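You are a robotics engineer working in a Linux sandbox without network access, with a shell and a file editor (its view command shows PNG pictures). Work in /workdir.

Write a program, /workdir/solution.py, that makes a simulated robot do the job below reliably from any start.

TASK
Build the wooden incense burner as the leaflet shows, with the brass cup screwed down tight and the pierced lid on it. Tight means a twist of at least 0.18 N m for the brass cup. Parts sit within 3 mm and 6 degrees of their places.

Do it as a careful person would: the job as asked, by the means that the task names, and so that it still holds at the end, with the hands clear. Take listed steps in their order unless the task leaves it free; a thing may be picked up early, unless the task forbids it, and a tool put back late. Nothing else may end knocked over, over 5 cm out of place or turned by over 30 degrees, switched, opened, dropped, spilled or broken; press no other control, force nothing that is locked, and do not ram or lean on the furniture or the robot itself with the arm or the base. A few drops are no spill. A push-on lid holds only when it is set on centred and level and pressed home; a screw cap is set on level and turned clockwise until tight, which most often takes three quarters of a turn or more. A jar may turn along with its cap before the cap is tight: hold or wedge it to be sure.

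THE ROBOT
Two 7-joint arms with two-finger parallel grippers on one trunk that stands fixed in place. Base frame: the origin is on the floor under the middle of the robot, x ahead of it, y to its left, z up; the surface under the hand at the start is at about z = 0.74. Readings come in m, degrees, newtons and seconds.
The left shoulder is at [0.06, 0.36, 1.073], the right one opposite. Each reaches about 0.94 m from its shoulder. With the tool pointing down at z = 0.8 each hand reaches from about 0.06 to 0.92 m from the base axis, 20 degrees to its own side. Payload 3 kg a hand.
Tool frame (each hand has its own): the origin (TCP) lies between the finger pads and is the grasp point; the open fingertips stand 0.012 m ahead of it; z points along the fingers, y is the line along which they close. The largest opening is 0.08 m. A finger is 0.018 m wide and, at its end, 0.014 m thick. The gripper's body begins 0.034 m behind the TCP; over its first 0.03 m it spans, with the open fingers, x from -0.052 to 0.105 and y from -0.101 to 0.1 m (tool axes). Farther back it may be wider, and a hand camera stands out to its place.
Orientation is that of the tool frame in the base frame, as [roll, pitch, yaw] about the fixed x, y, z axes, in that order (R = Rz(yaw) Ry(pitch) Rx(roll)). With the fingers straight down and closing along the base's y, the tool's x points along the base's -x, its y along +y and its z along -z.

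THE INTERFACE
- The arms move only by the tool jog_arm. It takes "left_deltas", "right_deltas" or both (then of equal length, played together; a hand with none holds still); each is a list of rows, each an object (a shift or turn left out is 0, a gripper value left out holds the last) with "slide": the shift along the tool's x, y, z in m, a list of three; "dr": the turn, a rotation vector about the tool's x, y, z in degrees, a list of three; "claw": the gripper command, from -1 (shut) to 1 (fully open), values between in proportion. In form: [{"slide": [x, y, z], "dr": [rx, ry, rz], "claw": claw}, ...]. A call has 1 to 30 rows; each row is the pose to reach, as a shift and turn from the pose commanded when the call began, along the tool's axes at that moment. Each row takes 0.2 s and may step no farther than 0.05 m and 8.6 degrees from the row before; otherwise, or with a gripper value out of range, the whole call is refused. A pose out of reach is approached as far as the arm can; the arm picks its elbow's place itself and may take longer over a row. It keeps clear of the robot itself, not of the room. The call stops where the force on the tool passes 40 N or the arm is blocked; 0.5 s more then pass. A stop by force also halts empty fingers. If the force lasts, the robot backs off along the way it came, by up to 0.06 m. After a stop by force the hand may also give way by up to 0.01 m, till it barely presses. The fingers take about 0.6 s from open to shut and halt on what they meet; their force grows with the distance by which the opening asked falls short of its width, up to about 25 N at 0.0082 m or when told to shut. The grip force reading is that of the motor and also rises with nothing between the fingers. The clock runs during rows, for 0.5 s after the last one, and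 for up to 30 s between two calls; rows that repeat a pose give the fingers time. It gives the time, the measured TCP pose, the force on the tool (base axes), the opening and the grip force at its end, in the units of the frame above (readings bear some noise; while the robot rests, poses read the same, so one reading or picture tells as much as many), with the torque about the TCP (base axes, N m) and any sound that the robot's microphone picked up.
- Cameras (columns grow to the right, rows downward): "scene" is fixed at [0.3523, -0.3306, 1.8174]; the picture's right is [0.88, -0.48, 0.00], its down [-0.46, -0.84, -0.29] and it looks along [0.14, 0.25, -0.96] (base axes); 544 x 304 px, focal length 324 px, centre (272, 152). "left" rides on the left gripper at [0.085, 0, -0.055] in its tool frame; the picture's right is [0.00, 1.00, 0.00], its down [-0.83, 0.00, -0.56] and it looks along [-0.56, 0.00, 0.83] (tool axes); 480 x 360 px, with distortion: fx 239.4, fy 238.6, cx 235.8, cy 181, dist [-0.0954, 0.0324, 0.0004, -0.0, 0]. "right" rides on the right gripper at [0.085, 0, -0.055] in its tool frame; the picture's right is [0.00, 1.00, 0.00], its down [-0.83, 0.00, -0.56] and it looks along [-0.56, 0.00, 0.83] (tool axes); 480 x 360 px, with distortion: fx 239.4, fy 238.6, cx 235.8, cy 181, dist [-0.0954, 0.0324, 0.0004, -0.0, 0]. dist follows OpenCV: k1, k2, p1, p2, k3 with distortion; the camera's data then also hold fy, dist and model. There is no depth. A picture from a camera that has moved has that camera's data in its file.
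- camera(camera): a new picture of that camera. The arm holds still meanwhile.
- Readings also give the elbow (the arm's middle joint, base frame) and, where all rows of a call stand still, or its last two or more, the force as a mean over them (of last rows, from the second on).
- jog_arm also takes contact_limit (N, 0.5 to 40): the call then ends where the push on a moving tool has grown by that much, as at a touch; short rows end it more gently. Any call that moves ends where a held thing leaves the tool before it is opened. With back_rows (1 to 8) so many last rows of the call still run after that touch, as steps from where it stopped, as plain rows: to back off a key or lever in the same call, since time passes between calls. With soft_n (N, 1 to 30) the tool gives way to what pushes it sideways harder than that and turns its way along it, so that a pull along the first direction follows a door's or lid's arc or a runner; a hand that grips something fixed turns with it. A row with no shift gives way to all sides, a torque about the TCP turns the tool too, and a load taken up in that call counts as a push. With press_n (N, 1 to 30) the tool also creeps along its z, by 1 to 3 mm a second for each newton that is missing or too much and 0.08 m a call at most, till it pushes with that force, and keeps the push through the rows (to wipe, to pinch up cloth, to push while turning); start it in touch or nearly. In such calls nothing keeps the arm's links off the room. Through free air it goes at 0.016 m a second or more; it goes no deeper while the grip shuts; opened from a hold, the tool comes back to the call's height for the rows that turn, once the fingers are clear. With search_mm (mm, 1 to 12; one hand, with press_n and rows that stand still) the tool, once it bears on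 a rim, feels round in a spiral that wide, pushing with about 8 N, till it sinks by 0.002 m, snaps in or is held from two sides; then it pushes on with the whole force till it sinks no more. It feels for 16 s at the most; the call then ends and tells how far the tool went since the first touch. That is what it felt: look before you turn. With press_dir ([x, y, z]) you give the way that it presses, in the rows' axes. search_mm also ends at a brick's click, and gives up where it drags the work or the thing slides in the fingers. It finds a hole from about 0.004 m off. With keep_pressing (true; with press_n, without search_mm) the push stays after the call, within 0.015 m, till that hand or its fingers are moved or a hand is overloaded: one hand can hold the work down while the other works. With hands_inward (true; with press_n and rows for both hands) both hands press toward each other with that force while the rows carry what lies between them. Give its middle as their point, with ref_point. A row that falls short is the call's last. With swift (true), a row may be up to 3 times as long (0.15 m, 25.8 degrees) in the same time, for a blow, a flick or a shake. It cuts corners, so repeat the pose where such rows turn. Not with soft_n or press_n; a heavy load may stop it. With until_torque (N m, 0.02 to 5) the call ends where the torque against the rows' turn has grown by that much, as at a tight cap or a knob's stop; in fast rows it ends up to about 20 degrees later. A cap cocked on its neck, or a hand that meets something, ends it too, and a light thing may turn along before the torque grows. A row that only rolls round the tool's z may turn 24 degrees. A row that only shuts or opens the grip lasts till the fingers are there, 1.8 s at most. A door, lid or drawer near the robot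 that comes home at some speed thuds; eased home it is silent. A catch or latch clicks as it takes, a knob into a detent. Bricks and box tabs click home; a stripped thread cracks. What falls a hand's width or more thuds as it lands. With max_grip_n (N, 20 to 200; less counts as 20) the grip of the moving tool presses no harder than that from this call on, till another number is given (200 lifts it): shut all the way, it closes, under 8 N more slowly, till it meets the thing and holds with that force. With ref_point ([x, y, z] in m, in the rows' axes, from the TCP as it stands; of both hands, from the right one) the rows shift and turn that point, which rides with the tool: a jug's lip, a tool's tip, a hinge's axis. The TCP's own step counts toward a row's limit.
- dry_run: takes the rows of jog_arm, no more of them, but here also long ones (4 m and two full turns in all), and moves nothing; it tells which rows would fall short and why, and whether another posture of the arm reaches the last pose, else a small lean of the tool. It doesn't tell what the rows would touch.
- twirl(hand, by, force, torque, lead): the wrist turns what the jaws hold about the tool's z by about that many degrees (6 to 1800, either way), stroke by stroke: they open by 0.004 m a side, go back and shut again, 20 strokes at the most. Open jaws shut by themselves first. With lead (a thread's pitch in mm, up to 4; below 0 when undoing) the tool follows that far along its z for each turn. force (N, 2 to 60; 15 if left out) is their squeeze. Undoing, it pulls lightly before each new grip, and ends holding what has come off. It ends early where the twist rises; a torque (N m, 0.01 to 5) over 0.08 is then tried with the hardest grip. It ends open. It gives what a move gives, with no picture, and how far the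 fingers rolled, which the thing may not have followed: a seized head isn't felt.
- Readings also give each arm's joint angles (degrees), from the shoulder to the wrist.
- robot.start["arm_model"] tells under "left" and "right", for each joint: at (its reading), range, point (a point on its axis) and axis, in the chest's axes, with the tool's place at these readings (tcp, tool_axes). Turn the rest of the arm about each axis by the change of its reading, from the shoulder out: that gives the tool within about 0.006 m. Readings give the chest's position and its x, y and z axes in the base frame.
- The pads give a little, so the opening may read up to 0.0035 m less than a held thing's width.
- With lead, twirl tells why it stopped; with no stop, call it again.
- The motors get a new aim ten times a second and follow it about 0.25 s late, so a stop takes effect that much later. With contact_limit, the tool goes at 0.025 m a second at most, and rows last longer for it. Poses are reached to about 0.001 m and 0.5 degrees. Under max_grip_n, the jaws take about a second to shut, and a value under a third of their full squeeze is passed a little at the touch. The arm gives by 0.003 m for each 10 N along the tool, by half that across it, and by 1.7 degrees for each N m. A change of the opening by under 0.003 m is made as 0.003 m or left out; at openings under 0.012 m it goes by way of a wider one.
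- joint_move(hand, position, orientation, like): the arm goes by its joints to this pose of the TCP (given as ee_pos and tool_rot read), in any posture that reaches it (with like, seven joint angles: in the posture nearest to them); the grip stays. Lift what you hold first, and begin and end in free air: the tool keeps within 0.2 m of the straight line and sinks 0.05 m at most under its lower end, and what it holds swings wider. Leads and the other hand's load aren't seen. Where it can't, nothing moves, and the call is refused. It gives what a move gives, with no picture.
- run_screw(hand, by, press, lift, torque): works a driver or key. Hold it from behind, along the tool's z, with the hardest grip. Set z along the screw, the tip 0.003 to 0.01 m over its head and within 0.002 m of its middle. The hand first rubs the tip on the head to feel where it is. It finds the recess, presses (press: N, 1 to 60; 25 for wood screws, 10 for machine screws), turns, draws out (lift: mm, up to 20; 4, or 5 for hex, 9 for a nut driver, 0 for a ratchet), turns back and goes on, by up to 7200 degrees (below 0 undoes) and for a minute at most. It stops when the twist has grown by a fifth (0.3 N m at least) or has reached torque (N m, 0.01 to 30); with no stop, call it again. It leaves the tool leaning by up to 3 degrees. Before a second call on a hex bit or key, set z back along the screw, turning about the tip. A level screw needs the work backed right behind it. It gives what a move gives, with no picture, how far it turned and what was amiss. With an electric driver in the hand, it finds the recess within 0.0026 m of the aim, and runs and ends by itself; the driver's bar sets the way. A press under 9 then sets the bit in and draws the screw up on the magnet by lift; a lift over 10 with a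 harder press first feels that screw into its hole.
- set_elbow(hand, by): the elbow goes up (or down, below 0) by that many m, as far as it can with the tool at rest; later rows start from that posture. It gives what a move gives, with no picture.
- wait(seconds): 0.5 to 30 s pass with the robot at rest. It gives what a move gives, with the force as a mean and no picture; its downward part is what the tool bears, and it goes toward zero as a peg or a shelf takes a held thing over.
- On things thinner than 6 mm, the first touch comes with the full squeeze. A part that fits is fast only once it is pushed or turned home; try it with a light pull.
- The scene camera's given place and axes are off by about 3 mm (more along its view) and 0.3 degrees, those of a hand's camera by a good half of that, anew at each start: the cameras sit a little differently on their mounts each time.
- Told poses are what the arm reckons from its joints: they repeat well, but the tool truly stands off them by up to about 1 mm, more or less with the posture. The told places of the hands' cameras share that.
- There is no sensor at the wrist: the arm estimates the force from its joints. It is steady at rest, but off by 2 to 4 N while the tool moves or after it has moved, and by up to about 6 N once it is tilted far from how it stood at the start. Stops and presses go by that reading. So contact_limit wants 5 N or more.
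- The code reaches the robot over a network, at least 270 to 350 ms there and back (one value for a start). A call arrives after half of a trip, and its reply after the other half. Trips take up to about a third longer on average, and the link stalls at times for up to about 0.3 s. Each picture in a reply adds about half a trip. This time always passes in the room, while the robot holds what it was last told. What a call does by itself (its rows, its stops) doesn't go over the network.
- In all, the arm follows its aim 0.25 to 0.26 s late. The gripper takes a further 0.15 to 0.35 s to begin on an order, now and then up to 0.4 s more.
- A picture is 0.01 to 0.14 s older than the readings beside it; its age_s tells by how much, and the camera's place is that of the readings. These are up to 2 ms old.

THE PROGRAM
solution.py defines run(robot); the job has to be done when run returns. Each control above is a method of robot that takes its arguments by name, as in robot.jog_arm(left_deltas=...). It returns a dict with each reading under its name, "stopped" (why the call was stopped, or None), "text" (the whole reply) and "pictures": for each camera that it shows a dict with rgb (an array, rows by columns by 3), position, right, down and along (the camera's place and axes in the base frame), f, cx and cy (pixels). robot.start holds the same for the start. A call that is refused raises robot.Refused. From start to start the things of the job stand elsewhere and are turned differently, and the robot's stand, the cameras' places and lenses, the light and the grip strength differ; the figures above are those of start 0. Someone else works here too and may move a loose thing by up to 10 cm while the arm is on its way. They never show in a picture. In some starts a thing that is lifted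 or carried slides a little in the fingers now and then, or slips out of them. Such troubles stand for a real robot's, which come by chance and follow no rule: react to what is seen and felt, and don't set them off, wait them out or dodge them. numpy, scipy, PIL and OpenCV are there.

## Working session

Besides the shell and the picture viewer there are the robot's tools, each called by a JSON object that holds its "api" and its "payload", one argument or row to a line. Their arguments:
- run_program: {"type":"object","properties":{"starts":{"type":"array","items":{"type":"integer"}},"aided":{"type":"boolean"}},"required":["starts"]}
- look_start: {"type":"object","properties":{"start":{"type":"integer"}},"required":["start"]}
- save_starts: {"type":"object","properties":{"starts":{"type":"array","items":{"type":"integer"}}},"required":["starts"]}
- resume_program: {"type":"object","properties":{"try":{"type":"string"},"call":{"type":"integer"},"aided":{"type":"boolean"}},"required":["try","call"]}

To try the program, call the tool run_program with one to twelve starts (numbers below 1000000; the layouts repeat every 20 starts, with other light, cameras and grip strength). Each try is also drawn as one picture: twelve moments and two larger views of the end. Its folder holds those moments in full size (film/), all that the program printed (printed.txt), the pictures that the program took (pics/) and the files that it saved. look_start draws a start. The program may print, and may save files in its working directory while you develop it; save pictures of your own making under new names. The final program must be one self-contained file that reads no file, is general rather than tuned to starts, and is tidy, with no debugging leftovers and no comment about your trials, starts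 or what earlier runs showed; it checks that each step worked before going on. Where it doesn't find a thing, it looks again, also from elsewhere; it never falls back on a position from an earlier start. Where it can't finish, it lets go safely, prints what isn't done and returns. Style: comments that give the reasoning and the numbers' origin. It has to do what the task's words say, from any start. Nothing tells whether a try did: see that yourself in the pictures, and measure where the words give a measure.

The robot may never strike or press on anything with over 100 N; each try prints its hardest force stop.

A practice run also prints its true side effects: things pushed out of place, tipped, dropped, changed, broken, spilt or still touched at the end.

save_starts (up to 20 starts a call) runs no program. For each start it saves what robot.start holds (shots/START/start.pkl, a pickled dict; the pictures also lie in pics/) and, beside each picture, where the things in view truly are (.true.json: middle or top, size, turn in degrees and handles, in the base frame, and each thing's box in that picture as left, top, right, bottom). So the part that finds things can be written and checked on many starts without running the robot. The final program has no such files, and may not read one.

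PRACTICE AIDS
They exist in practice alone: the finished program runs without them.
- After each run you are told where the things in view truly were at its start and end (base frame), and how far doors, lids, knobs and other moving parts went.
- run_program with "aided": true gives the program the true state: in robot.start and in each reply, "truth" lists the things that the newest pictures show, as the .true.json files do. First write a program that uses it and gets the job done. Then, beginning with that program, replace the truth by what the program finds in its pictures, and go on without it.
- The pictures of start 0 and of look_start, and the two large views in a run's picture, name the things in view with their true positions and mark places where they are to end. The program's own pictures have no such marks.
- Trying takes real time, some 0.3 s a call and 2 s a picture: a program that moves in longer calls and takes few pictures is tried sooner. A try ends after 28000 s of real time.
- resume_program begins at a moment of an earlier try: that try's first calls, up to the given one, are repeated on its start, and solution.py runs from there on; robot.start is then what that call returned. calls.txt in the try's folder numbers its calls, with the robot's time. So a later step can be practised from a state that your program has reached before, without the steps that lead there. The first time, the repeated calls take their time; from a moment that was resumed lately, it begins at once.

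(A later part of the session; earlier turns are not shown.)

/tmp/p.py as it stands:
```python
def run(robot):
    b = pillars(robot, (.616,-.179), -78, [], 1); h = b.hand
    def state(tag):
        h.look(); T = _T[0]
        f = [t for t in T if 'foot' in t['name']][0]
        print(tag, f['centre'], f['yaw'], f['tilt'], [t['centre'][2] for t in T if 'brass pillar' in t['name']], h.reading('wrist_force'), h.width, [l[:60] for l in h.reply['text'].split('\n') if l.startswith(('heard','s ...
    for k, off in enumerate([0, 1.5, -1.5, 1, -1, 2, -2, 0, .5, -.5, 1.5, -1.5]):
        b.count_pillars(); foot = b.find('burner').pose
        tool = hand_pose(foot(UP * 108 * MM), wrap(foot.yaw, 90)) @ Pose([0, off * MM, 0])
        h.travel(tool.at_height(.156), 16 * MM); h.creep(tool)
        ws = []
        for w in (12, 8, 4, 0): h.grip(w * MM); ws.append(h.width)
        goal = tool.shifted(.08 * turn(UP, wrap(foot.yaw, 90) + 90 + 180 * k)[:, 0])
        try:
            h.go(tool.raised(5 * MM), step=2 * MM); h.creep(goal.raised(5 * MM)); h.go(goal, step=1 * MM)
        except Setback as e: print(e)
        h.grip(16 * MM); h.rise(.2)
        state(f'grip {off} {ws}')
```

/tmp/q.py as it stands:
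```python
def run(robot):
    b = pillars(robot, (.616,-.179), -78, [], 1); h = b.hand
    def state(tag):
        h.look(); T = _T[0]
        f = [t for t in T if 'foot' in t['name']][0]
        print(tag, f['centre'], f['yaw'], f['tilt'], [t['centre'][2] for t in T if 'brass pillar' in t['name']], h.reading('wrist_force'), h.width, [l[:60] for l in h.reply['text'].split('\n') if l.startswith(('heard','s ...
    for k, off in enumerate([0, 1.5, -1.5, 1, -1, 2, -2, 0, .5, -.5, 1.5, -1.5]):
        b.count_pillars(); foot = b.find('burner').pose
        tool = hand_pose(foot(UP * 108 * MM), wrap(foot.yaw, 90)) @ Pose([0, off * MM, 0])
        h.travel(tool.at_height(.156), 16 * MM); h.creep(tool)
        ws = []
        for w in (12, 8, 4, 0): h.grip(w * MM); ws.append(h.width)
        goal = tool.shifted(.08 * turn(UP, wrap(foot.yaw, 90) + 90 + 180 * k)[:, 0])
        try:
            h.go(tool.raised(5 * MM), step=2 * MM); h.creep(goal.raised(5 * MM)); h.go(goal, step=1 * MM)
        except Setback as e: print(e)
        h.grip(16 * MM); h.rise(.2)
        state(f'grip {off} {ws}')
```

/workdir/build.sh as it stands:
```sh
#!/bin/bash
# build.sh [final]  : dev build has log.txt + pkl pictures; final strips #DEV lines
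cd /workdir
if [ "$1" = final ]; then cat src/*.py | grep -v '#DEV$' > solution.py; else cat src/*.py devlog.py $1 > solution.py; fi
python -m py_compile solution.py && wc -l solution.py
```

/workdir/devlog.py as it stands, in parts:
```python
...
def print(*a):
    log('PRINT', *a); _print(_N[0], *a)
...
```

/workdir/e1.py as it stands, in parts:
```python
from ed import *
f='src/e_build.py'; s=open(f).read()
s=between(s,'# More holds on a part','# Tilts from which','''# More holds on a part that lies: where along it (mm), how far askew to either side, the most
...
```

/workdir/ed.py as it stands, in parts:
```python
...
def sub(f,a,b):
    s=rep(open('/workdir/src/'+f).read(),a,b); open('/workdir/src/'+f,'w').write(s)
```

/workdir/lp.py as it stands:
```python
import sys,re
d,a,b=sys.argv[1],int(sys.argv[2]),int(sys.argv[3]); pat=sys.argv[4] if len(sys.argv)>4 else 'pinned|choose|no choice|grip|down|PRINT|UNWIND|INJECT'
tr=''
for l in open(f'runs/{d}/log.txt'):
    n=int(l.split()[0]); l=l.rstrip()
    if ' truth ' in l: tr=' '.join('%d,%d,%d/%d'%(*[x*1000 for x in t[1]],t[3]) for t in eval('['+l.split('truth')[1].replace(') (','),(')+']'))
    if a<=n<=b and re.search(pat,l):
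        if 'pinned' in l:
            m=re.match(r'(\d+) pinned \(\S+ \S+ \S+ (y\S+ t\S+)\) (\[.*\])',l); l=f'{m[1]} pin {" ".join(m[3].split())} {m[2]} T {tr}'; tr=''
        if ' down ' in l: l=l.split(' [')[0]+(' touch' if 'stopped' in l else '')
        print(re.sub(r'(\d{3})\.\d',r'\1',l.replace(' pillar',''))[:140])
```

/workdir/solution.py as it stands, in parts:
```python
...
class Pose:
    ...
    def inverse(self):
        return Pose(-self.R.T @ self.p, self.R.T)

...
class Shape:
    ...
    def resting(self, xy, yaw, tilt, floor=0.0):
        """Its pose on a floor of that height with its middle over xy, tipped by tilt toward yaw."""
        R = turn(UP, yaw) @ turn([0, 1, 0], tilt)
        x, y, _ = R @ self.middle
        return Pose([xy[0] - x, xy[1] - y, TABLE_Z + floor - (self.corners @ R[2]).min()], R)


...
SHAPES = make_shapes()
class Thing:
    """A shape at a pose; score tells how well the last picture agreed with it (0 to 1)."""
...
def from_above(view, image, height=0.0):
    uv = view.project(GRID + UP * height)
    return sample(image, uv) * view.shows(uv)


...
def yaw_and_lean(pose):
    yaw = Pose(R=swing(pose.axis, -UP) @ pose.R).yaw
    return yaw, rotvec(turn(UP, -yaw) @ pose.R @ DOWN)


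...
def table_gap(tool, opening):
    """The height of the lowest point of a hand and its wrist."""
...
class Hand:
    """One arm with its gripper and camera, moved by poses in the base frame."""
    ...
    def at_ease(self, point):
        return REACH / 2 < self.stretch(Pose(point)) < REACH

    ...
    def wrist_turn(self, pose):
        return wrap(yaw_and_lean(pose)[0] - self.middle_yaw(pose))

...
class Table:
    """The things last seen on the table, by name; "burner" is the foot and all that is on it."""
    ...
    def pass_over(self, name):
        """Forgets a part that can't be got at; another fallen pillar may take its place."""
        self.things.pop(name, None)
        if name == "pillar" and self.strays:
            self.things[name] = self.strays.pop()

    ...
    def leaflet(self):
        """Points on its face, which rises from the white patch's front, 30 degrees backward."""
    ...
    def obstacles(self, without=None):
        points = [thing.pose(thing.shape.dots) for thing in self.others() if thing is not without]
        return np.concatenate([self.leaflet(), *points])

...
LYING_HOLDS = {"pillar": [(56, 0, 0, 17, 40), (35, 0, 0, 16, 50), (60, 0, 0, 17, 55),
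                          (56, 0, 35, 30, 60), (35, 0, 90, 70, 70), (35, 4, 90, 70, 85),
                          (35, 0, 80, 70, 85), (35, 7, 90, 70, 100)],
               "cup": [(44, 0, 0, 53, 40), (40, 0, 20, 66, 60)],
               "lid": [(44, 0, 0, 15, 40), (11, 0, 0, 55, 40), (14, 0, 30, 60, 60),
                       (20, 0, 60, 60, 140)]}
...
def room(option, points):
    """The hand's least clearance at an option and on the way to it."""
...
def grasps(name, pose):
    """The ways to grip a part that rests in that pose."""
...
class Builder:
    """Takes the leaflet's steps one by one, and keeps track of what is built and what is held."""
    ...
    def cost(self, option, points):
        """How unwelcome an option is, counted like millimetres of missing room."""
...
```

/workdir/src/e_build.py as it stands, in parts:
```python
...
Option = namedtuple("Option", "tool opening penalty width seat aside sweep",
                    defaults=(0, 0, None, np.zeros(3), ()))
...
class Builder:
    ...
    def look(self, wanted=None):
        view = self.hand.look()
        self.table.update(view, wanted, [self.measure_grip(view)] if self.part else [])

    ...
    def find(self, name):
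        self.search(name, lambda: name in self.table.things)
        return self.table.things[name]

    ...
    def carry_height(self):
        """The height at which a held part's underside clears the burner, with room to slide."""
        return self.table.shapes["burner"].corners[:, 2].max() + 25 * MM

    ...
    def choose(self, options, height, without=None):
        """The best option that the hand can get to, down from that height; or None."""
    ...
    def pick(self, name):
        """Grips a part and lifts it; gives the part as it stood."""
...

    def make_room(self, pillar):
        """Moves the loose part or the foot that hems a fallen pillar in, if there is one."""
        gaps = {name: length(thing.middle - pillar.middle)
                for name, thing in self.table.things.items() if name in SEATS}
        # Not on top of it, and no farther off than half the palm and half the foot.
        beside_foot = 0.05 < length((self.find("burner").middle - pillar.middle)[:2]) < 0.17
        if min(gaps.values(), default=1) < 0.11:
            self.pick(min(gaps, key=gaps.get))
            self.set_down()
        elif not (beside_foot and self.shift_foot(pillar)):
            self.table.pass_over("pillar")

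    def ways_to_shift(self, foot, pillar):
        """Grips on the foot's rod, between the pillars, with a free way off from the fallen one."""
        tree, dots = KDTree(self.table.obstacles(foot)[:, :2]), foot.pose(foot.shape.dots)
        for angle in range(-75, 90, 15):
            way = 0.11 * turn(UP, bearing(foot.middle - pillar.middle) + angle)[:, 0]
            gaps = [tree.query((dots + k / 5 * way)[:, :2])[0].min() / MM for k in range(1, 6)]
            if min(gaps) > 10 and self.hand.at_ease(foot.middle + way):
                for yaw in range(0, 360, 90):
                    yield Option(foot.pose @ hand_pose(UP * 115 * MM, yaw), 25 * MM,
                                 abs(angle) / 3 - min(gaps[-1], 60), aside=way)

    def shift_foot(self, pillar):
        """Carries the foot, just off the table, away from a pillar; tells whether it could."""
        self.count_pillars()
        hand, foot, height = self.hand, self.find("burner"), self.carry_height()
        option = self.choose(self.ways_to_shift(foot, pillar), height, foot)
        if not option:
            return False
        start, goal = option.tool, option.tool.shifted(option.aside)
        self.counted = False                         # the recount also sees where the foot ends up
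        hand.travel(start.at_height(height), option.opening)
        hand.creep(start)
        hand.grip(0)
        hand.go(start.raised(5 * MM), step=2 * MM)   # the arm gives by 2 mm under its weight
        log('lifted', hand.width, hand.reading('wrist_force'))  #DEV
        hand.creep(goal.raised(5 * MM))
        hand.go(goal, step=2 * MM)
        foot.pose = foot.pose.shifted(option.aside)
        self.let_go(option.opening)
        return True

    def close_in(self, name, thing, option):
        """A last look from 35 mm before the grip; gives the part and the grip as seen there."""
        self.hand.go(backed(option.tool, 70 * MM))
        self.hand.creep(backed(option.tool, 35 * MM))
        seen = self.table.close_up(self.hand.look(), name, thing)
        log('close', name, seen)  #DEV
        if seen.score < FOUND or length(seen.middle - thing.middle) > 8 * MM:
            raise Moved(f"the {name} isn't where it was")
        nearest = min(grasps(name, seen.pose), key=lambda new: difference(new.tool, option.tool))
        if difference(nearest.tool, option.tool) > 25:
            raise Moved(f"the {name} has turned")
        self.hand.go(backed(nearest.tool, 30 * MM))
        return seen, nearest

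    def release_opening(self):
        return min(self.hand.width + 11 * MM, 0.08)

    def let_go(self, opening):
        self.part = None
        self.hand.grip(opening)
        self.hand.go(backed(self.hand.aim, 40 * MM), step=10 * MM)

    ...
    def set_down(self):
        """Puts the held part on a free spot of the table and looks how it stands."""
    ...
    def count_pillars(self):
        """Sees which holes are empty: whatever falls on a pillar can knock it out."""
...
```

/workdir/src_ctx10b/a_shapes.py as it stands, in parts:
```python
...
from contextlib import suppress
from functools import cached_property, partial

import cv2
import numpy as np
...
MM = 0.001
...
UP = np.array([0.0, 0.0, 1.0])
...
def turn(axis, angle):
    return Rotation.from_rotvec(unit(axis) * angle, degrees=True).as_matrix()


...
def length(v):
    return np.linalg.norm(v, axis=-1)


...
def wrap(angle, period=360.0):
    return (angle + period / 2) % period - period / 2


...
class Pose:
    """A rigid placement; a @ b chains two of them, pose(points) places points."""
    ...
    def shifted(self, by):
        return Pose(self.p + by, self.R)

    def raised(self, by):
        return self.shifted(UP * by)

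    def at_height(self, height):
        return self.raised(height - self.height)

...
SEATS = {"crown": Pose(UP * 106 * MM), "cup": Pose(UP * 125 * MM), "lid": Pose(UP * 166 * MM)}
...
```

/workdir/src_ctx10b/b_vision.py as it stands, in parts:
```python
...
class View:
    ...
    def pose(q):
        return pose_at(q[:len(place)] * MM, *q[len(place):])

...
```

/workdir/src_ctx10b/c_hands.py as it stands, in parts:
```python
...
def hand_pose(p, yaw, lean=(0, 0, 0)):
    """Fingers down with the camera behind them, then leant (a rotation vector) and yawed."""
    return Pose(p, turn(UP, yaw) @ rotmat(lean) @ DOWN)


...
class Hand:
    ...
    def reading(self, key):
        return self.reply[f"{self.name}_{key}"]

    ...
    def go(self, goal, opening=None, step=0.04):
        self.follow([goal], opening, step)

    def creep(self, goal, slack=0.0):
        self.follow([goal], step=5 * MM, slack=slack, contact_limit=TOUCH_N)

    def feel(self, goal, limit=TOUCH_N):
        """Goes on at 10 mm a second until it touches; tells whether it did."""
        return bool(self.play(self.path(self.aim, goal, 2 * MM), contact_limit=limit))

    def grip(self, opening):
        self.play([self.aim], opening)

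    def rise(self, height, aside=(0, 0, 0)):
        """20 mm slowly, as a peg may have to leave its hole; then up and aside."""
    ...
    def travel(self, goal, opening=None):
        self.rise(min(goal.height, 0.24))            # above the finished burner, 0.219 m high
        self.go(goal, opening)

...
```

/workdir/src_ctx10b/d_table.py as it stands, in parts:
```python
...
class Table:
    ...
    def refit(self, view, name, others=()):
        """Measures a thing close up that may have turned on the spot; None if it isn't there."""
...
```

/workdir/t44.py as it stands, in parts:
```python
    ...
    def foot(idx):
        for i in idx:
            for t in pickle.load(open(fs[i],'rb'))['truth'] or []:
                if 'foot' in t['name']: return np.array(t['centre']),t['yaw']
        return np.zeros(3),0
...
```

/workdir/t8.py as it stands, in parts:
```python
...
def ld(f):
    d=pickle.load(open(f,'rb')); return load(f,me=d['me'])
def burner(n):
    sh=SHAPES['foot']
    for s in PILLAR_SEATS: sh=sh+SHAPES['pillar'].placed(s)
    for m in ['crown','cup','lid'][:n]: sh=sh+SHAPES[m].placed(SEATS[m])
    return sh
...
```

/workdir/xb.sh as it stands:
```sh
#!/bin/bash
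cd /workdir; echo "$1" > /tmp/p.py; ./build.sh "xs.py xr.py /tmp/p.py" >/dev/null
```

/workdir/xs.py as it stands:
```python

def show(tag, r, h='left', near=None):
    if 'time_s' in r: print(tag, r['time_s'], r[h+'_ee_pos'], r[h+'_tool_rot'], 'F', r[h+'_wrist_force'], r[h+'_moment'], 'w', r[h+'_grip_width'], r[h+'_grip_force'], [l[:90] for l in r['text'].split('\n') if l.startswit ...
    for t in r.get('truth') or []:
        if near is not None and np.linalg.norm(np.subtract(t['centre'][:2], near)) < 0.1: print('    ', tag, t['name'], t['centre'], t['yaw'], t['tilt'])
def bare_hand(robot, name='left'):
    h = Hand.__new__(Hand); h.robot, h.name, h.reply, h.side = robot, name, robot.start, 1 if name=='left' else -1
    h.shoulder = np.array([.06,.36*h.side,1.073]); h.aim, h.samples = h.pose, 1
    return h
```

{"api": "resume_program", "payload": {
  "try": "083_start519",
  "call": 512,
  "aided": true
}}

```text
start 519: the program ran to its end; ended at 1466 s after 211 calls; force stops 0; side effects: none; picture: runs/087_start519/film.png
truly, at the start (base frame, m): burner foot middle [0.616, -0.179, 0.806], turned -78.0 degrees; brass pillar middle [0.54, 0.184, 0.791], turned -68.0 degrees; brass pillar middle [0.558, 0.142, 0.791], turned -68.0 degrees; brass pillar middle [0.575, 0.099, 0.791], turned -68.0 degrees; brass pillar middle [0.592, 0.057, 0.791], turned -68.0 degrees; burner crown middle [0.434, -0.223, 0.77], turned 46.0 degrees; pierced lid middle [0.728, -0.38, 0.766], turned 21.0 degrees; brass cup middle [0.605, -0.299, 0.766], turned 120.0 degrees; pillar rack middle [0.566, 0.121, 0.753], turned -68.0 degrees
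truly, at the end (base frame, m): burner foot middle [0.621, -0.174, 0.806], turned -70.0 degrees; brass pillar middle [0.463, -0.028, 0.749], turned -15.0 degrees; brass pillar middle [0.562, 0.005, 0.749], turned -89.0 degrees; brass pillar middle [0.566, -0.25, 0.749], turned 42.0 degrees; brass pillar middle [0.707, -0.152, 0.749], turned -143.0 degrees; burner crown middle [0.434, -0.223, 0.77], turned 46.0 degrees; pierced lid middle [0.728, -0.38, 0.766], turned 21.0 degrees; brass cup middle [0.605, -0.299, 0.766], turned 120.0 degrees; leaflet middle [0.858, -0.105, 0.873], turned -86.0 degrees; pillar rack middle [0.567, 0.12, 0.753], turned -68.0 degrees
18 grip 0 [0.0122, 0.0083, 0.0055, 0.0055] [0.602, -0.1, 0.806] -78.0 0 [0.821, 0.821, 0.821, 0.749] [1.5, 1.1, 0.0] 0.0156 []
35 grip 1.5 [0.012, 0.008, 0.0055, 0.0055] [0.62, -0.177, 0.806] -71.0 0 [0.749, 0.749, 0.749, 0.749] [-0.5, 1.1, -1.3] 0.0154 []
54 grip -1.5 [0.0115, 0.0071, 0.0055, 0.0055] [0.595, -0.103, 0.806] -70.0 0 [0.749, 0.749, 0.749, 0.749] [0.1, 0.7, -1.1] 0.0156 []
71 grip 1 [0.0115, 0.0074, 0.0055, 0.0055] [0.621, -0.177, 0.806] -70.0 0 [0.749, 0.749, 0.749, 0.749] [-2.1, 2.2, -1.8] 0.0156 []
88 grip -1 [0.0122, 0.0085, 0.0055, 0.0055] [0.594, -0.103, 0.806] -70.0 0 [0.749, 0.749, 0.749, 0.749] [1.6, 1.5, -3.7] 0.0156 []
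105 grip 2 [0.0117, 0.0076, 0.0055, 0.0055] [0.62, -0.175, 0.806] -70.0 0 [0.749, 0.749, 0.749, 0.749] [0.1, 1.4, -0.9] 0.0156 []
122 grip -2 [0.0122, 0.0085, 0.0055, 0.0055] [0.593, -0.101, 0.806] -69.0 0 [0.749, 0.749, 0.749, 0.749] [0.7, -0.5, -1.9] 0.0156 []
139 grip 0 [0.0117, 0.0076, 0.0055, 0.0055] [0.621, -0.176, 0.806] -69.0 0 [0.749, 0.749, 0.749, 0.749] [-0.3, 0.2, -0.8] 0.0156 []
156 grip 0.5 [0.0122, 0.0085, 0.0055, 0.0055] [0.594, -0.1, 0.806] -70.0 0 [0.749, 0.749, 0.749, 0.749] [0.2, 0.1, -1.2] 0.0156 []
173 grip -0.5 [0.012, 0.0076, 0.0055, 0.0055] [0.62, -0.175, 0.806] -70.0 0 [0.749, 0.749, 0.749, 0.749] [0.7, 0.3, -0.2] 0.0156 []
190 grip 1.5 [0.0115, 0.0074, 0.0055, 0.0055] [0.593, -0.098, 0.806] -70.0 0 [0.749, 0.749, 0.749, 0.749] [0.3, 0.8, -0.7] 0.0156 []
207 grip -1.5 [0.0117, 0.0076, 0.0055, 0.0055] [0.621, -0.174, 0.806] -70.0 0 [0.749, 0.749, 0.749, 0.749] [-0.7, 0.2, -0.7] 0.0156 []
```

```bash
cd /workdir && grep '>>' runs/087_start519/log.txt | cut -c1-120 | head -5; grep '>>' runs/086_start519/log.txt | cut -c1-120 | head; sed -n '531,548p' runs/087_start519/calls.txt | tr '\n' ';'; grep count runs/087_start519/log.txt | sed 's/np.float64//g' | head -4
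```

```text
28   >> jog_arm heard: thud
531 1100.3 s jog_arm;532 1101.9 s jog_arm;533 1104.5 s jog_arm;534 1104.9 s camera;535 1107.2 s jog_arm;536 1108.9 s jog_arm;537 1109.3 s camera;538 1112.6 s jog_arm;539 1113.0 s camera;540 1116.3 s jog_arm;541 1119.2 s jog_arm;542 1120.8 s jog_arm;543 1122.4 s jog_arm;544 1124.4 s jog_arm;545 1125.5 s jog_arm;546 1127.0 s jog_arm;547 1131.3 s jog_arm;548 1133.5 s jog_arm;2 count (616.5 -178.5 740.5 y-78.8 t0.1)s0.90 [0.67 0.69 0.75 0.02] [(0.5), (0.7), (0.2), (3.5)]
4 count (616.1 -178.1 740.5 y-78.7 t0.1)s0.92 [0.67 0.86 0.86 0.05] [(0.2), (0.5), (0.1), (5.5)]
6 count (616.9 -178.5 740.3 y-78.8 t0.2)s0.84 [0.73 0.65 0.64 0.  ] [(0.8), (1.1), (0.3), (3.5)]
23 count (601.6 -99.6 740.8 y-78.7 t0.0)s0.90 [0.79 0.77 0.84 0.04] [(0.3), (0.4), (0.1), (4.0)]
```

```bash
cd /workdir && python - <<'E'
s=open('/tmp/q.py').read()
s=s[:s.index('    for k, off in')]+'''    for k in range(16):
        b.count_pillars(); foot = b.find('burner').pose
        if len(b.holes) > 1: break
        tool = hand_pose(foot(UP * 104 * MM), wrap(foot.yaw, 90))
        h.travel(tool.at_height(.156), 16 * MM); h.creep(tool)
        offs = []
        for _ in range(5):
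            v = h.look(); off = (b.table.refit(v, 'burner').pose(UP * 104 * MM) - h.pose.p) @ h.pose.R[:, 1]; offs.append(round(float(off / MM), 1))
            if abs(off) < .3 * MM: break
            h.go(h.aim @ Pose([0, .8 * off, 0]))
        tool = h.aim
        for w in (12, 8, 4, 0): h.grip(w * MM)
        goal = tool.shifted(.08 * turn(UP, wrap(foot.yaw, 90) + 90 + 180 * k)[:, 0])
        try:
            h.go(tool.raised(5 * MM), step=2 * MM); h.creep(goal.raised(5 * MM)); h.go(goal, step=1 * MM)
        except Setback as e: print(e)
        h.grip(16 * MM); h.rise(.2)
        state(f'grip {offs}')
'''
open('/tmp/q.py','w').write(s)
E
./xb.sh "$(cat /tmp/q.py)"
```

```text
(no output)
```

{"api": "resume_program", "payload": {
  "try": "083_start519",
  "call": 512,
  "aided": true
}}

```text
start 519: the program ran to its end; ended at 1152 s after 51 calls; force stops 1, the hardest at 40 N; side effects: none; picture: runs/088_start519/film.png
truly, at the start (base frame, m): burner foot middle [0.616, -0.179, 0.806], turned -78.0 degrees; brass pillar middle [0.54, 0.184, 0.791], turned -68.0 degrees; brass pillar middle [0.558, 0.142, 0.791], turned -68.0 degrees; brass pillar middle [0.575, 0.099, 0.791], turned -68.0 degrees; brass pillar middle [0.592, 0.057, 0.791], turned -68.0 degrees; burner crown middle [0.434, -0.223, 0.77], turned 46.0 degrees; pierced lid middle [0.728, -0.38, 0.766], turned 21.0 degrees; brass cup middle [0.605, -0.299, 0.766], turned 120.0 degrees; pillar rack middle [0.566, 0.121, 0.753], turned -68.0 degrees
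truly, at the end (base frame, m): burner foot middle [0.614, -0.181, 0.806], turned -87.0 degrees; brass pillar middle [0.744, -0.039, 0.748], turned 16.0 degrees; brass pillar middle [0.755, -0.125, 0.749], turned -176.0 degrees; brass pillar middle [0.681, -0.306, 0.749], turned -168.0 degrees; brass pillar middle [0.704, -0.155, 0.749], turned -141.0 degrees; burner crown middle [0.434, -0.223, 0.77], turned 46.0 degrees; pierced lid middle [0.728, -0.38, 0.766], turned 21.0 degrees; brass cup middle [0.605, -0.299, 0.766], turned 120.0 degrees; leaflet middle [0.858, -0.105, 0.873], turned -86.0 degrees; pillar rack middle [0.567, 0.12, 0.753], turned -68.0 degrees
19 grip [0.0] [0.601, -0.101, 0.806] -78.0 0 [0.821, 0.821, 0.821, 0.749] [0.1, -0.4, -0.6] 0.0156 []
37 the right hand has met something
40 grip [-0.5, -0.3, -0.3] [0.614, -0.181, 0.806] -87.0 0 [0.748, 0.749, 0.749, 0.749] [-1.2, -0.5, -1.7] 0.0154 []
```

```bash
cd /workdir && grep '>>' runs/088_start519/log.txt | cut -c1-170 | head -5; sed -n '541,556p' runs/088_start519/calls.txt | tr '\n' ';'; ls runs/088_start519/*.pkl | xargs -n1 basename | tr '\n' ' '
```

```text
37   >> jog_arm heard: thud, thud stopped in row 16 (right hand): the force on the tool passed its limit at 40 N (the readings are from after the stop); the commanded pos
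541 1117.0 s jog_arm;542 1120.1 s jog_arm;543 1120.5 s camera;544 1121.9 s jog_arm;545 1122.3 s camera;546 1123.7 s jog_arm;547 1124.1 s camera;548 1125.6 s jog_arm;549 1127.1 s jog_arm;550 1128.9 s jog_arm;551 1130.0 s jog_arm;552 1131.5 s jog_arm;553 1136.0 s jog_arm;554 1137.3 s jog_arm;555 1139.8 s jog_arm;556 1140.2 s camera;000l.pkl 000r.pkl 002r.pkl 004r.pkl 006r.pkl 009r.pkl 019r.pkl 022r.pkl 024r.pkl 027r.pkl 029r.pkl 031r.pkl 040r.pkl 043r.pkl 045r.pkl 047r.pkl 
```

```bash
cd /workdir && cp -r src src_ctx10_shiftfoot && cp src_ctx10b/* src/ && ./build.sh final && cmp solution.py solution_final_v3.py; cat > t57.py <<'E'
from t10 import *
import dev
def hand(side):
    h=Hand.__new__(Hand); h.side=side; h.shoulder=np.array([.06,.36*side,1.073]); return h
T=Table()
for f in sorted(glob.glob('runs/084_start519/0[0-4]*.pkl')):
    v=ld(f); T.white |= from_above(v, v.white) > 0.5; T.paint |= from_above(v, v.paint) > 0.5
L=T.leaflet(); e=L[L[:,2]<.741]; print(e[::8,:2].round(3).tolist())
foot=Thing(burner(4),Pose([.616,-.179,.74],turn(UP,-78)))
F=foot.pose(foot.shape.dots); pts=np.r_[L,F]; pickle.dump((L,F),open('/tmp/lf.pkl','wb'))
b=Builder.__new__(Builder); b.hand=hand(-1); b.failed=[]
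p=SHAPES['pillar'].resting((.707,-.152),127,90)
def report(tag):
    os_=list(grasps('pillar',p)); R=sorted(((b.cost(o,pts),o) for o in os_),key=lambda e:e[0])
    print(tag,[(round(c),round(o.width/MM),round(wrap(yaw_and_lean(o.tool)[0])),round(yaw_and_lean(o.tool)[1][1]),round(room(o,pts)/MM,1)) for c,o in R[:4] if c<np.inf],sum(c<np.inf for c,_ in R),len(R))
    R=sorted(os_,key=lambda o:-room(o,pts))[:4]
    print('   ',[(round(wrap(yaw_and_lean(o.tool)[0])),round(yaw_and_lean(o.tool)[1][1]),round(room(o,L)/MM),round(room(o,F)/MM),round(b.hand.wrist_turn(o.tool)),round(table_gap(o.tool,o.opening)/MM)) for o in R])
report('now')
for h in [(56,0,18,24,50),(56,0,50,40,100),(35,0,35,40,80),(35,0,50,50,100),(35,0,65,70,100),(56,0,65,60,100)]:
    dev.LYING_HOLDS['pillar']=[h]; report(h)
E
python t57.py | sed 's/np.float64//g'
```

```text
2066 solution.py
[[0.86, -0.39], [0.835, -0.35], [0.785, -0.31], [0.785, -0.27], [0.78, -0.23], [0.78, -0.19], [0.775, -0.15], [0.77, -0.11], [0.765, -0.07], [0.765, -0.03], [0.765, 0.01], [0.76, 0.05], [0.76, 0.09]]
now [] 0 259
    [(92, 45, -6, -6, 27, 1), (-88, -45, -6, -6, -153, -30), (-18, 25, -2, -11, -79, 1), (47, 25, -6, -12, -16, 1)]
(56, 0, 18, 24, 50) [] 0 42
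    [(-71, -45, 1, -13, -136, -30), (109, 45, 1, -13, 44, 1), (-35, 25, -13, -8, -96, 1), (145, -25, -15, 7, 84, 1)]
(56, 0, 50, 40, 100) [] 0 42
    [(177, 0, -11, -10, 116, 1), (-103, -25, -6, -12, -168, 1), (77, 25, -6, -12, 12, 1), (-3, 25, 1, -12, -64, 1)]
(35, 0, 35, 40, 80) [] 0 42
    [(-88, -45, -11, -11, -151, -30), (-88, -45, -11, -11, -151, -30), (92, 45, -11, -11, 29, 1), (92, 45, -11, -11, 29, 1)]
(35, 0, 50, 50, 100) [] 0 42
    [(-103, -25, -12, -10, -166, 1), (-103, -25, -12, -10, -166, 1), (77, 25, -12, -10, 14, 1), (77, 25, -12, -10, 14, 1)]
(35, 0, 65, 70, 100) [] 0 42
    [(-118, -25, -11, -6, 179, 1), (62, 25, -11, -11, -1, 1), (-118, -25, -11, -6, 179, 1), (62, 25, -11, -11, -1, 1)]
(56, 0, 65, 60, 100) [] 0 32
    [(-118, -25, -4, -7, 177, 1), (-168, 0, -11, -6, 131, 1), (62, 45, -14, -8, -3, 1), (-118, -45, -14, -6, 177, -30)]
```

```bash
cd /workdir && python - <<'E'
s=open('/tmp/q.py').read()
s=s[:s.index('    for k in range(16)')]+'''    for k in range(20):
        b.count_pillars(); foot = b.find('burner').pose
        if len(b.holes) > 1: break
        tool = hand_pose(foot(UP * 101 * MM), wrap(foot.yaw, 90))
        h.travel(tool.at_height(.156), 14 * MM); h.creep(tool)
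        way = .1 * turn(UP, wrap(foot.yaw, 90) + 90 + 180 * k)[:, 0]
        st = h.feel(tool.shifted(way))
        h.grip(25 * MM); h.rise(.2)
        state(f'push {st}')
'''
s=s.replace(", h.reading('wrist_force'), h.width, [l[:60] for l in h.reply['text'].split('\\n') if l.startswith(('heard','stopped'))]","").replace("t['centre'][2] for","t['tilt'] for")
open('/tmp/q.py','w').write(s)
E
./xb.sh "$(cat /tmp/q.py)"
```

```text
(no output)
```

{"api": "resume_program", "payload": {
  "try": "083_start519",
  "call": 512,
  "aided": true
}}

```text
start 519: the program ran to its end; ended at 1740 s after 265 calls; force stops 0; side effects: none; picture: runs/089_start519/film.png
truly, at the start (base frame, m): burner foot middle [0.616, -0.179, 0.806], turned -78.0 degrees; brass pillar middle [0.54, 0.184, 0.791], turned -68.0 degrees; brass pillar middle [0.558, 0.142, 0.791], turned -68.0 degrees; brass pillar middle [0.575, 0.099, 0.791], turned -68.0 degrees; brass pillar middle [0.592, 0.057, 0.791], turned -68.0 degrees; burner crown middle [0.434, -0.223, 0.77], turned 46.0 degrees; pierced lid middle [0.728, -0.38, 0.766], turned 21.0 degrees; brass cup middle [0.605, -0.299, 0.766], turned 120.0 degrees; pillar rack middle [0.566, 0.121, 0.753], turned -68.0 degrees
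truly, at the end (base frame, m): burner foot middle [0.445, -0.151, 0.806], turned -114.0 degrees; brass pillar middle [0.431, -0.114, 0.821], turned -110.0 degrees; brass pillar middle [0.481, -0.137, 0.821], turned -136.0 degrees; brass pillar middle [0.458, -0.187, 0.821], turned 148.0 degrees; brass pillar middle [0.707, -0.152, 0.749], turned -143.0 degrees; burner crown middle [0.395, -0.258, 0.77], turned 40.0 degrees; pierced lid middle [0.728, -0.38, 0.766], turned 21.0 degrees; brass cup middle [0.605, -0.299, 0.766], turned 120.0 degrees; pillar rack middle [0.567, 0.12, 0.753], turned -68.0 degrees; leaflet middle [0.858, -0.105, 0.873], turned -86.0 degrees
14 push False [0.597, -0.086, 0.806] -85.0 0 [0, 0, 0, 90]
27 push False [0.602, -0.181, 0.806] -79.0 0 [0, 0, 0, 90]
40 push False [0.584, -0.087, 0.806] -86.0 0 [0, 0, 0, 90]
53 push False [0.589, -0.182, 0.806] -80.0 0 [0, 0, 0, 90]
66 push False [0.57, -0.087, 0.806] -90.0 0 [0, 0, 0, 90]
79 push False [0.569, -0.183, 0.806] -84.0 0 [0, 0, 0, 90]
92 push False [0.556, -0.088, 0.806] -94.0 0 [0, 0, 0, 90]
105 push False [0.549, -0.183, 0.806] -89.0 0 [0, 0, 0, 90]
118 push False [0.544, -0.087, 0.806] -97.0 0 [0, 0, 0, 90]
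131 push False [0.532, -0.181, 0.806] -92.0 0 [0, 0, 0, 90]
144 push False [0.534, -0.086, 0.806] -101.0 0 [0, 0, 0, 90]
157 push False [0.516, -0.179, 0.806] -97.0 0 [0, 0, 0, 90]
170 push False [0.525, -0.084, 0.806] -106.0 0 [0, 0, 0, 90]
183 push False [0.5, -0.175, 0.806] -103.0 0 [0, 0, 0, 90]
196 push False [0.519, -0.082, 0.806] -111.0 0 [0, 0, 0, 90]
209 push False [0.483, -0.17, 0.806] -108.0 0 [0, 0, 0, 90]
222 push False [0.509, -0.078, 0.806] -118.0 0 [0, 0, 0, 90]
235 push False [0.461, -0.161, 0.806] -112.0 0 [0, 0, 0, 90]
248 push False [0.495, -0.07, 0.806] -121.0 0 [0, 0, 0, 90]
261 push False [0.445, -0.151, 0.806] -114.0 0 [0, 0, 0, 90]
```

```bash
cd /workdir && cat > /tmp/e.py <<'E'
E_='e_build.py'
s=open('src/'+E_).read()
a=s.index('    def make_room(self'); b=s.index('    def close_in(')
s=s[:a]+'''    def make_room(self, pillar):
        """Moves the loose part or the foot that hems a fallen pillar in, if there is one."""
        gaps = {name: length(thing.middle - pillar.middle)
                for name, thing in self.table.things.items() if name in SEATS}
        # Beside the foot means not on it, and no farther off than half the palm and half the foot.
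        beside = 0.05 < length((self.table.last_seen["burner"].middle - pillar.middle)[:2]) < 0.17
        if min(gaps.values(), default=1) < 0.11:
            self.pick(min(gaps, key=gaps.get))
            self.set_down()
        elif not (beside and self.slide_foot(pillar)):
            self.table.pass_over("pillar")

    def ways_to_slide(self, foot, pillar):
        """Poses with the open jaws round the foot's rod, and free ways for a pad to push it."""
        tree, dots = KDTree(self.table.obstacles(foot)[:, :2]), foot.pose(foot.shape.dots)
        apart = (foot.middle - pillar.middle) * [1, 1, 0]
        for yaw, span in product(range(0, 360, 90), (-0.14, -0.09, 0.09, 0.14)):
            # Between the pillars and as low as the palm allows, so that the foot doesn't rock.
            tool = hand_pose(foot.pose.at_height(101 * MM).p, foot.pose.yaw + yaw)
            way = span * tool.R[:, 1]
            gaps = [tree.query((dots + k / 5 * way)[:, :2])[0].min() / MM for k in range(1, 6)]
            gain = (length(apart + way) - length(apart)) / MM
            # The foot veers by up to 15 mm on the way.
            if gain > 20 and min(gaps) > 15 and self.hand.at_ease(tool.p + way):
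                yield Option(tool, 14 * MM, -gain - min(gaps[-1], 60), aside=way)

    def slide_foot(self, pillar):
        """Slides the foot away from a pillar; tells whether there was a way to."""
        self.count_pillars()                         # which measures the foot from close by
        hand, foot, height = self.hand, self.find("burner"), self.carry_height()
        option = self.choose(self.ways_to_slide(foot, pillar), height, foot)
        if not option:
            return False
        self.counted = False                         # the recount also sees where the foot ends up
        hand.travel(option.tool.at_height(height), option.opening)
        hand.creep(option.tool)
        # Slowly and without gripping, as a jolt would throw the seated pillars out.
        hand.feel(option.tool.shifted(option.aside))
        foot.pose = foot.pose.shifted(hand.pose.p - option.tool.p)
        self.let_go(self.release_opening())
        return True

'''+s[b:]
open('src/'+E_,'w').write(s)
from ed import sub
sub('a_shapes.py','from functools import cached_property, partial\n','from functools import cached_property, partial\nfrom itertools import product\n')
sub(E_,'''        hand, foot, height = self.hand, self.find("burner"), self.carry_height()
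''','''        foot, hand, height = self.find("burner"), self.hand, self.carry_height()
''')
E
PYTHONPATH=. python /tmp/e.py; ./xb.sh "def run(robot): print(pillars(robot, *(((.616,-.179), -78) if robot.start['time_s'] > 1000 else ((.644,-.191), -63)), [], 1).build())"; grep -c slide_foot solution.py; python t32.py 084_start519:32 084_start519:35 084_start519:37 2>&1 | tail -1;  ls runs/084_start519/0[3-4]*.pkl | xargs -n1 basename | tr '\n' ' '
```

```text
2
032r.pkl 035r.pkl 037r.pkl 039r.pkl 041r.pkl 043r.pkl 046l.pkl 048l.pkl 
```

{"api": "resume_program", "payload": {
  "try": "083_start519",
  "call": 512,
  "aided": true
}}

```text
start 519: the program ran to its end; ended at 1808 s after 401 calls; force stops 0; side effects: none; picture: runs/090_start519/film.png
truly, at the start (base frame, m): burner foot middle [0.616, -0.179, 0.806], turned -78.0 degrees; brass pillar middle [0.54, 0.184, 0.791], turned -68.0 degrees; brass pillar middle [0.558, 0.142, 0.791], turned -68.0 degrees; brass pillar middle [0.575, 0.099, 0.791], turned -68.0 degrees; brass pillar middle [0.592, 0.057, 0.791], turned -68.0 degrees; burner crown middle [0.434, -0.223, 0.77], turned 46.0 degrees; pierced lid middle [0.728, -0.38, 0.766], turned 21.0 degrees; brass cup middle [0.605, -0.299, 0.766], turned 120.0 degrees; pillar rack middle [0.566, 0.121, 0.753], turned -68.0 degrees
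truly, at the end (base frame, m): burner foot middle [0.604, -0.098, 0.806], turned -99.0 degrees; brass pillar middle [0.581, -0.067, 0.821], turned -87.0 degrees; brass pillar middle [0.636, -0.075, 0.821], turned -115.0 degrees; brass pillar middle [0.627, -0.131, 0.821], turned 144.0 degrees; brass pillar middle [0.572, -0.122, 0.821], turned 62.0 degrees; burner crown middle [0.604, -0.099, 0.876], turned -9.0 degrees; pierced lid middle [0.605, -0.098, 0.932], turned 22.0 degrees; brass cup middle [0.604, -0.098, 0.887], turned 75.0 degrees
27 Setback: neither hand had a free way to the pillar.
43 Setback: neither hand had a free way to the pillar.
57 Setback: neither hand had a free way to the pillar.
397 []
```

{"api": "resume_program", "payload": {
  "try": "077_start19",
  "call": 249,
  "aided": true
}}

```text
start 19: the program ran to its end; ended at 973 s after 210 calls; force stops 0; side effects: none; picture: runs/091_start19/film.png
truly, at the start (base frame, m): burner foot middle [0.616, -0.179, 0.806], turned -78.0 degrees; brass pillar middle [0.54, 0.184, 0.791], turned -68.0 degrees; brass pillar middle [0.558, 0.142, 0.791], turned -68.0 degrees; brass pillar middle [0.575, 0.099, 0.791], turned -68.0 degrees; brass pillar middle [0.592, 0.057, 0.791], turned -68.0 degrees; burner crown middle [0.434, -0.223, 0.77], turned 46.0 degrees; pierced lid middle [0.728, -0.38, 0.766], turned 21.0 degrees; brass cup middle [0.605, -0.299, 0.766], turned 120.0 degrees; pillar rack middle [0.566, 0.121, 0.753], turned -68.0 degrees; leaflet middle [0.858, -0.105, 0.873], turned -86.0 degrees
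truly, at the end (base frame, m): burner foot middle [0.644, -0.191, 0.806], turned -63.0 degrees; brass pillar middle [0.743, -0.182, 0.749], turned -35.0 degrees; brass pillar middle [0.607, -0.178, 0.821], turned -77.0 degrees; brass pillar middle [0.682, -0.203, 0.821], turned -133.0 degrees; brass pillar middle [0.731, -0.153, 0.749], turned -38.0 degrees; burner crown middle [0.414, 0.018, 0.77], turned -30.0 degrees; pierced lid middle [0.728, -0.38, 0.766], turned 21.0 degrees; brass cup middle [0.605, -0.299, 0.766], turned 120.0 degrees
19 Setback: neither hand had a free way to the pillar.
31 Setback: neither hand had a free way to the pillar.
46 Setback: neither hand had a free way to the pillar.
58 Setback: neither hand had a free way to the pillar.
70 Setback: neither hand had a free way to the pillar.
85 Setback: neither hand had a free way to the pillar.
97 Setback: neither hand had a free way to the pillar.
109 Setback: neither hand had a free way to the pillar.
124 Setback: neither hand had a free way to the pillar.
136 Setback: neither hand had a free way to the pillar.
148 Setback: neither hand had a free way to the pillar.
163 Setback: neither hand had a free way to the pillar.
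175 Setback: neither hand had a free way to the pillar.
187 Setback: neither hand had a free way to the pillar.
202 Setback: neither hand had a free way to the pillar.
206 ['pillar', 'pillar', 'crown', 'cup', 'screwing', 'lid']
```

View /workdir/v/a.png

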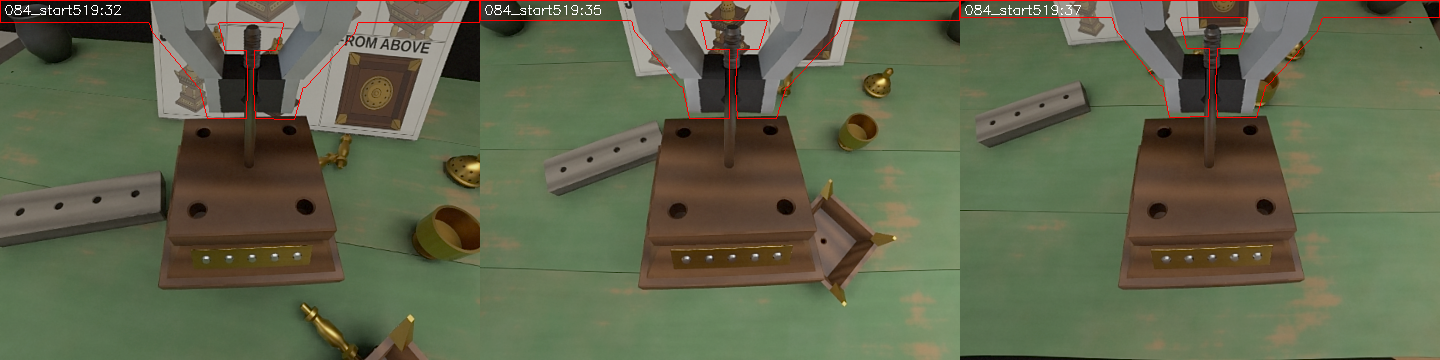

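```bash
cd /workdir && cat > /tmp/e.py <<'E'
E_='e_build.py'
s=open('src/'+E_).read()
a=s.index('    def ways_to_slide(self'); b=s.index('    def slide_foot(')
s=s[:a]+'''    def ways_to_slide(self, foot, pillar):
        """Poses with the open jaws round the foot's rod, and free ways for a pad to push it."""
        points, apart = self.table.obstacles(foot), (foot.middle - pillar.middle) * [1, 1, 0]
        for yaw, sense in product(range(0, 360, 90), (-1, 1)):
            # Between the pillars and as low as the palm allows, so that the foot doesn't rock.
            tool = hand_pose(foot.pose.at_height(101 * MM).p, foot.pose.yaw + yaw)
            x, y, _ = sense * tool.inverse()(points).T
            # The foot's sides are 58 mm from the rod; it may veer by 15 mm and stops 42 mm short.
            span = y[(y > 58 * MM) & (abs(x) < 73 * MM)].min(initial=0.22) - 0.1
            way = sense * max(span, 0) * tool.R[:, 1]
            gain = length(apart + way) - length(apart)
            if gain > 20 * MM and self.hand.at_ease(tool.p + way):
                yield Option(tool, 14 * MM, -gain / MM, aside=way)

'''+s[b:]
open('src/'+E_,'w').write(s)
E
PYTHONPATH=. python /tmp/e.py; ./xb.sh "def run(robot): print(pillars(robot, *(((.616,-.179), -78) if robot.start['time_s'] > 1000 else ((.644,-.191), -63)), [], 1).build())"; grep -c "42 mm short" solution.py; python lp.py 090_start519 0 85 'PRINT|close|grip|choose|no choice|pinned|>> jog' | cut -c1-110
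```

```text
1
15 pin [ 707. -152. 749] y-233 t89.0 T 707,-152,749/90
15 no choice right 0
17 no choice left 0
20 choose right -67.6 -52 (616 -178 841 y11.2 t0.0) 2
27 PRINT Setback: neither hand had a free way to the.
39 pin [ 707 -151 749] y-233 t89.9 T 707,-152,749/90
39 no choice right 0
41 no choice left 0
43 no choice left 0
43 PRINT Setback: neither hand had a free way to the.
53 pin [ 707 -152 748] y-53.5 t89.5 T 707,-152,749/90
53 no choice right 0
55 no choice left 0
57 no choice left 0
57 PRINT Setback: neither hand had a free way to the.
67 pin [ 708 -152 745] y-54.5 t79.0 T 707,-152,749/90
70 choose right 107 -40 (708 -152 757 y22.8 t0.0) 4
74 close (686 -123 748 y-53.7 t90.0)s0.70
77 grip 0.069 (5.9 34.7 4.7 y80.0 t89.9)
78 no choice right 0
79 choose right -29.8 57 (550 -460 753 y90.0 t0.1) 62
```

{"api": "resume_program", "payload": {
  "try": "083_start519",
  "call": 512,
  "aided": true
}}

```text
start 519: the program ran to its end; ended at 2047 s after 501 calls; force stops 0; side effects: none; picture: runs/092_start519/film.png
truly, at the start (base frame, m): burner foot middle [0.616, -0.179, 0.806], turned -78.0 degrees; brass pillar middle [0.54, 0.184, 0.791], turned -68.0 degrees; brass pillar middle [0.558, 0.142, 0.791], turned -68.0 degrees; brass pillar middle [0.575, 0.099, 0.791], turned -68.0 degrees; brass pillar middle [0.592, 0.057, 0.791], turned -68.0 degrees; burner crown middle [0.434, -0.223, 0.77], turned 46.0 degrees; pierced lid middle [0.728, -0.38, 0.766], turned 21.0 degrees; brass cup middle [0.605, -0.299, 0.766], turned 120.0 degrees; pillar rack middle [0.566, 0.121, 0.753], turned -68.0 degrees
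truly, at the end (base frame, m): burner foot middle [0.596, -0.084, 0.806], turned -99.0 degrees; brass pillar middle [0.628, -0.061, 0.821], turned -115.0 degrees; brass pillar middle [0.619, -0.116, 0.821], turned 142.0 degrees; brass pillar middle [0.564, -0.107, 0.821], turned 19.0 degrees; burner crown middle [0.596, -0.084, 0.876], turned 81.0 degrees; pierced lid middle [0.595, -0.083, 0.932], turned 72.0 degrees; brass cup middle [0.596, -0.084, 0.887], turned -20.0 degrees
27 Setback: neither hand had a free way to the pillar.
147 Setback: the part slipped out of the fingers.
407 Setback: the part slipped out of the fingers.
432 Setback: the part slipped out of the fingers.
497 []
```

{"api": "resume_program", "payload": {
  "try": "077_start19",
  "call": 249,
  "aided": true
}}

```text
start 19: the program ran to its end; ended at 1430 s after 523 calls; force stops 0; side effects: none; picture: runs/093_start19/film.png
truly, at the start (base frame, m): burner foot middle [0.616, -0.179, 0.806], turned -78.0 degrees; brass pillar middle [0.54, 0.184, 0.791], turned -68.0 degrees; brass pillar middle [0.558, 0.142, 0.791], turned -68.0 degrees; brass pillar middle [0.575, 0.099, 0.791], turned -68.0 degrees; brass pillar middle [0.592, 0.057, 0.791], turned -68.0 degrees; burner crown middle [0.434, -0.223, 0.77], turned 46.0 degrees; pierced lid middle [0.728, -0.38, 0.766], turned 21.0 degrees; brass cup middle [0.605, -0.299, 0.766], turned 120.0 degrees; pillar rack middle [0.566, 0.121, 0.753], turned -68.0 degrees; leaflet middle [0.858, -0.105, 0.873], turned -86.0 degrees
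truly, at the end (base frame, m): burner foot middle [0.504, -0.145, 0.806], turned -69.0 degrees; brass pillar middle [0.488, -0.181, 0.821], turned 80.0 degrees; brass pillar middle [0.468, -0.129, 0.821], turned -82.0 degrees; brass pillar middle [0.539, -0.161, 0.821], turned -138.0 degrees; brass pillar middle [0.52, -0.109, 0.821], turned -69.0 degrees; burner crown middle [0.504, -0.145, 0.876], turned -69.0 degrees; pierced lid middle [0.504, -0.145, 0.932], turned 0.0 degrees; brass cup middle [0.504, -0.145, 0.887], turned 122.0 degrees
27 Setback: neither hand had a free way to the pillar.
46 Setback: the right hand has met something.
63 Setback: the right hand has met something.
80 Setback: the right hand has met something.
97 Setback: the right hand has met something.
119 Setback: neither hand had a free way to the pillar.
519 []
```

```bash
cd /workdir; python lp.py 093_start19 25 140 'PRINT|close|grip|choose|no choice|pinned|>> jog' | cut -c1-120; echo; python lp.py 092_start519 395 497 'PRINT|perched|close|grip|sits|dragged|>> jog' | cut -c1-130
```

```text
27 PRINT Setback: neither hand had a free way to the.
39 pin [ 732 -152 747] y-128 t89.2 T 743,-182,749/90 731,-153,749/90
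40 choose right 45.9 -45 (719 -168 753 y16.5 t0.0) 1
44 close (753 -124 748 y-128 t90.0)s0.67
46 PRINT Setback: the right hand has met something.
56 pin [ 732 -152 747] y-128 t89.7 T 743,-182,748/90 731,-153,749/90
57 choose right 76.1 -45 (719 -168 753 y16.6 t0.0) 1
61 close (753 -124 748 y-128 t90.0)s0.65
63 PRINT Setback: the right hand has met something.
73 pin [ 732 -152 747] y-128 t89.3 T 743,-182,748/90 731,-153,749/90
74 choose right 105 -45 (719 -168 753 y16.7 t0.0) 1
78 close (754 -124 748 y-128 t90.0)s0.65
80 PRINT Setback: the right hand has met something.
90 pin [ 732 -152 747] y-128 t88.5 T 744,-182,748/90 731,-153,749/90
91 choose right 136 -44 (719 -168 753 y16.7 t0.0) 1
95 close (753 -124 748 y-128 t90.0)s0.66
97 PRINT Setback: the right hand has met something.
107 pin [ 732 -152 747. ] y-128 t89.5 T 745,-184,748/90 731,-153,749/90
107 no choice right 0
109 no choice left 0
112 choose left -116 21 (597 -95.8 841 y-64.1 t0.0) 1
119 PRINT Setback: neither hand had a free way to the.
137 pin [ 732 -152 747] y-128 t89.0 T 745,-184,748/90 731,-153,749/90
138 choose right 152 -91 (732 -152 756 y-28.8 t25.0) 8

401 close lid (729 -379 740 y-14.5 t0.0)s0.89
404 grip lid 0.014 (0.1 -0.1 43.2 y30.0 t0.2)
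407   >> jog_arm heard: thud stopped in row 10 (right hand): the held thing left the tool; the commanded pose is now the measured 
407 PRINT Setback: the part slipped out of the fingers.
417 perched (572 -120 782 y-210 t10.1)s0.33 [ 571 -116  808]
428 close lid (719 -352 768 y-64.5 t117)s0.61
431 grip lid 0.0138 (36.7 0.3 18.1 y0.5 t107)
432   >> jog_arm stopped in row 6 (right hand): the held thing left the tool; the commanded pose is now the measured one
432 PRINT Setback: the part slipped out of the fingers.
443 perched (559 -109 743 y-151 t6.1)s0.58 [ 560 -111  770]
454 close lid (717 -345 768 y-63.0 t117)s0.54
457 grip lid 0.0138 (36.4 -0.4 18.6 y-0.8 t107)
473 perched (560 -103 746 y-151 t2.4)s0.60 [ 559 -104  773]
479 close lid (731 -461 740 y-7.8 t0.0)s0.88
482 grip lid 0.0138 (0.6 0.4 43.7 y15.1 t0.1)
496 sits lid (596 -84.3 740 y-99.4 t0.0)s0.86 (596 -84.0 906 y-99.4 t0.4)s0.90 off [ 0.4  0.2 -0. ] 0.24
497 PRINT []
```

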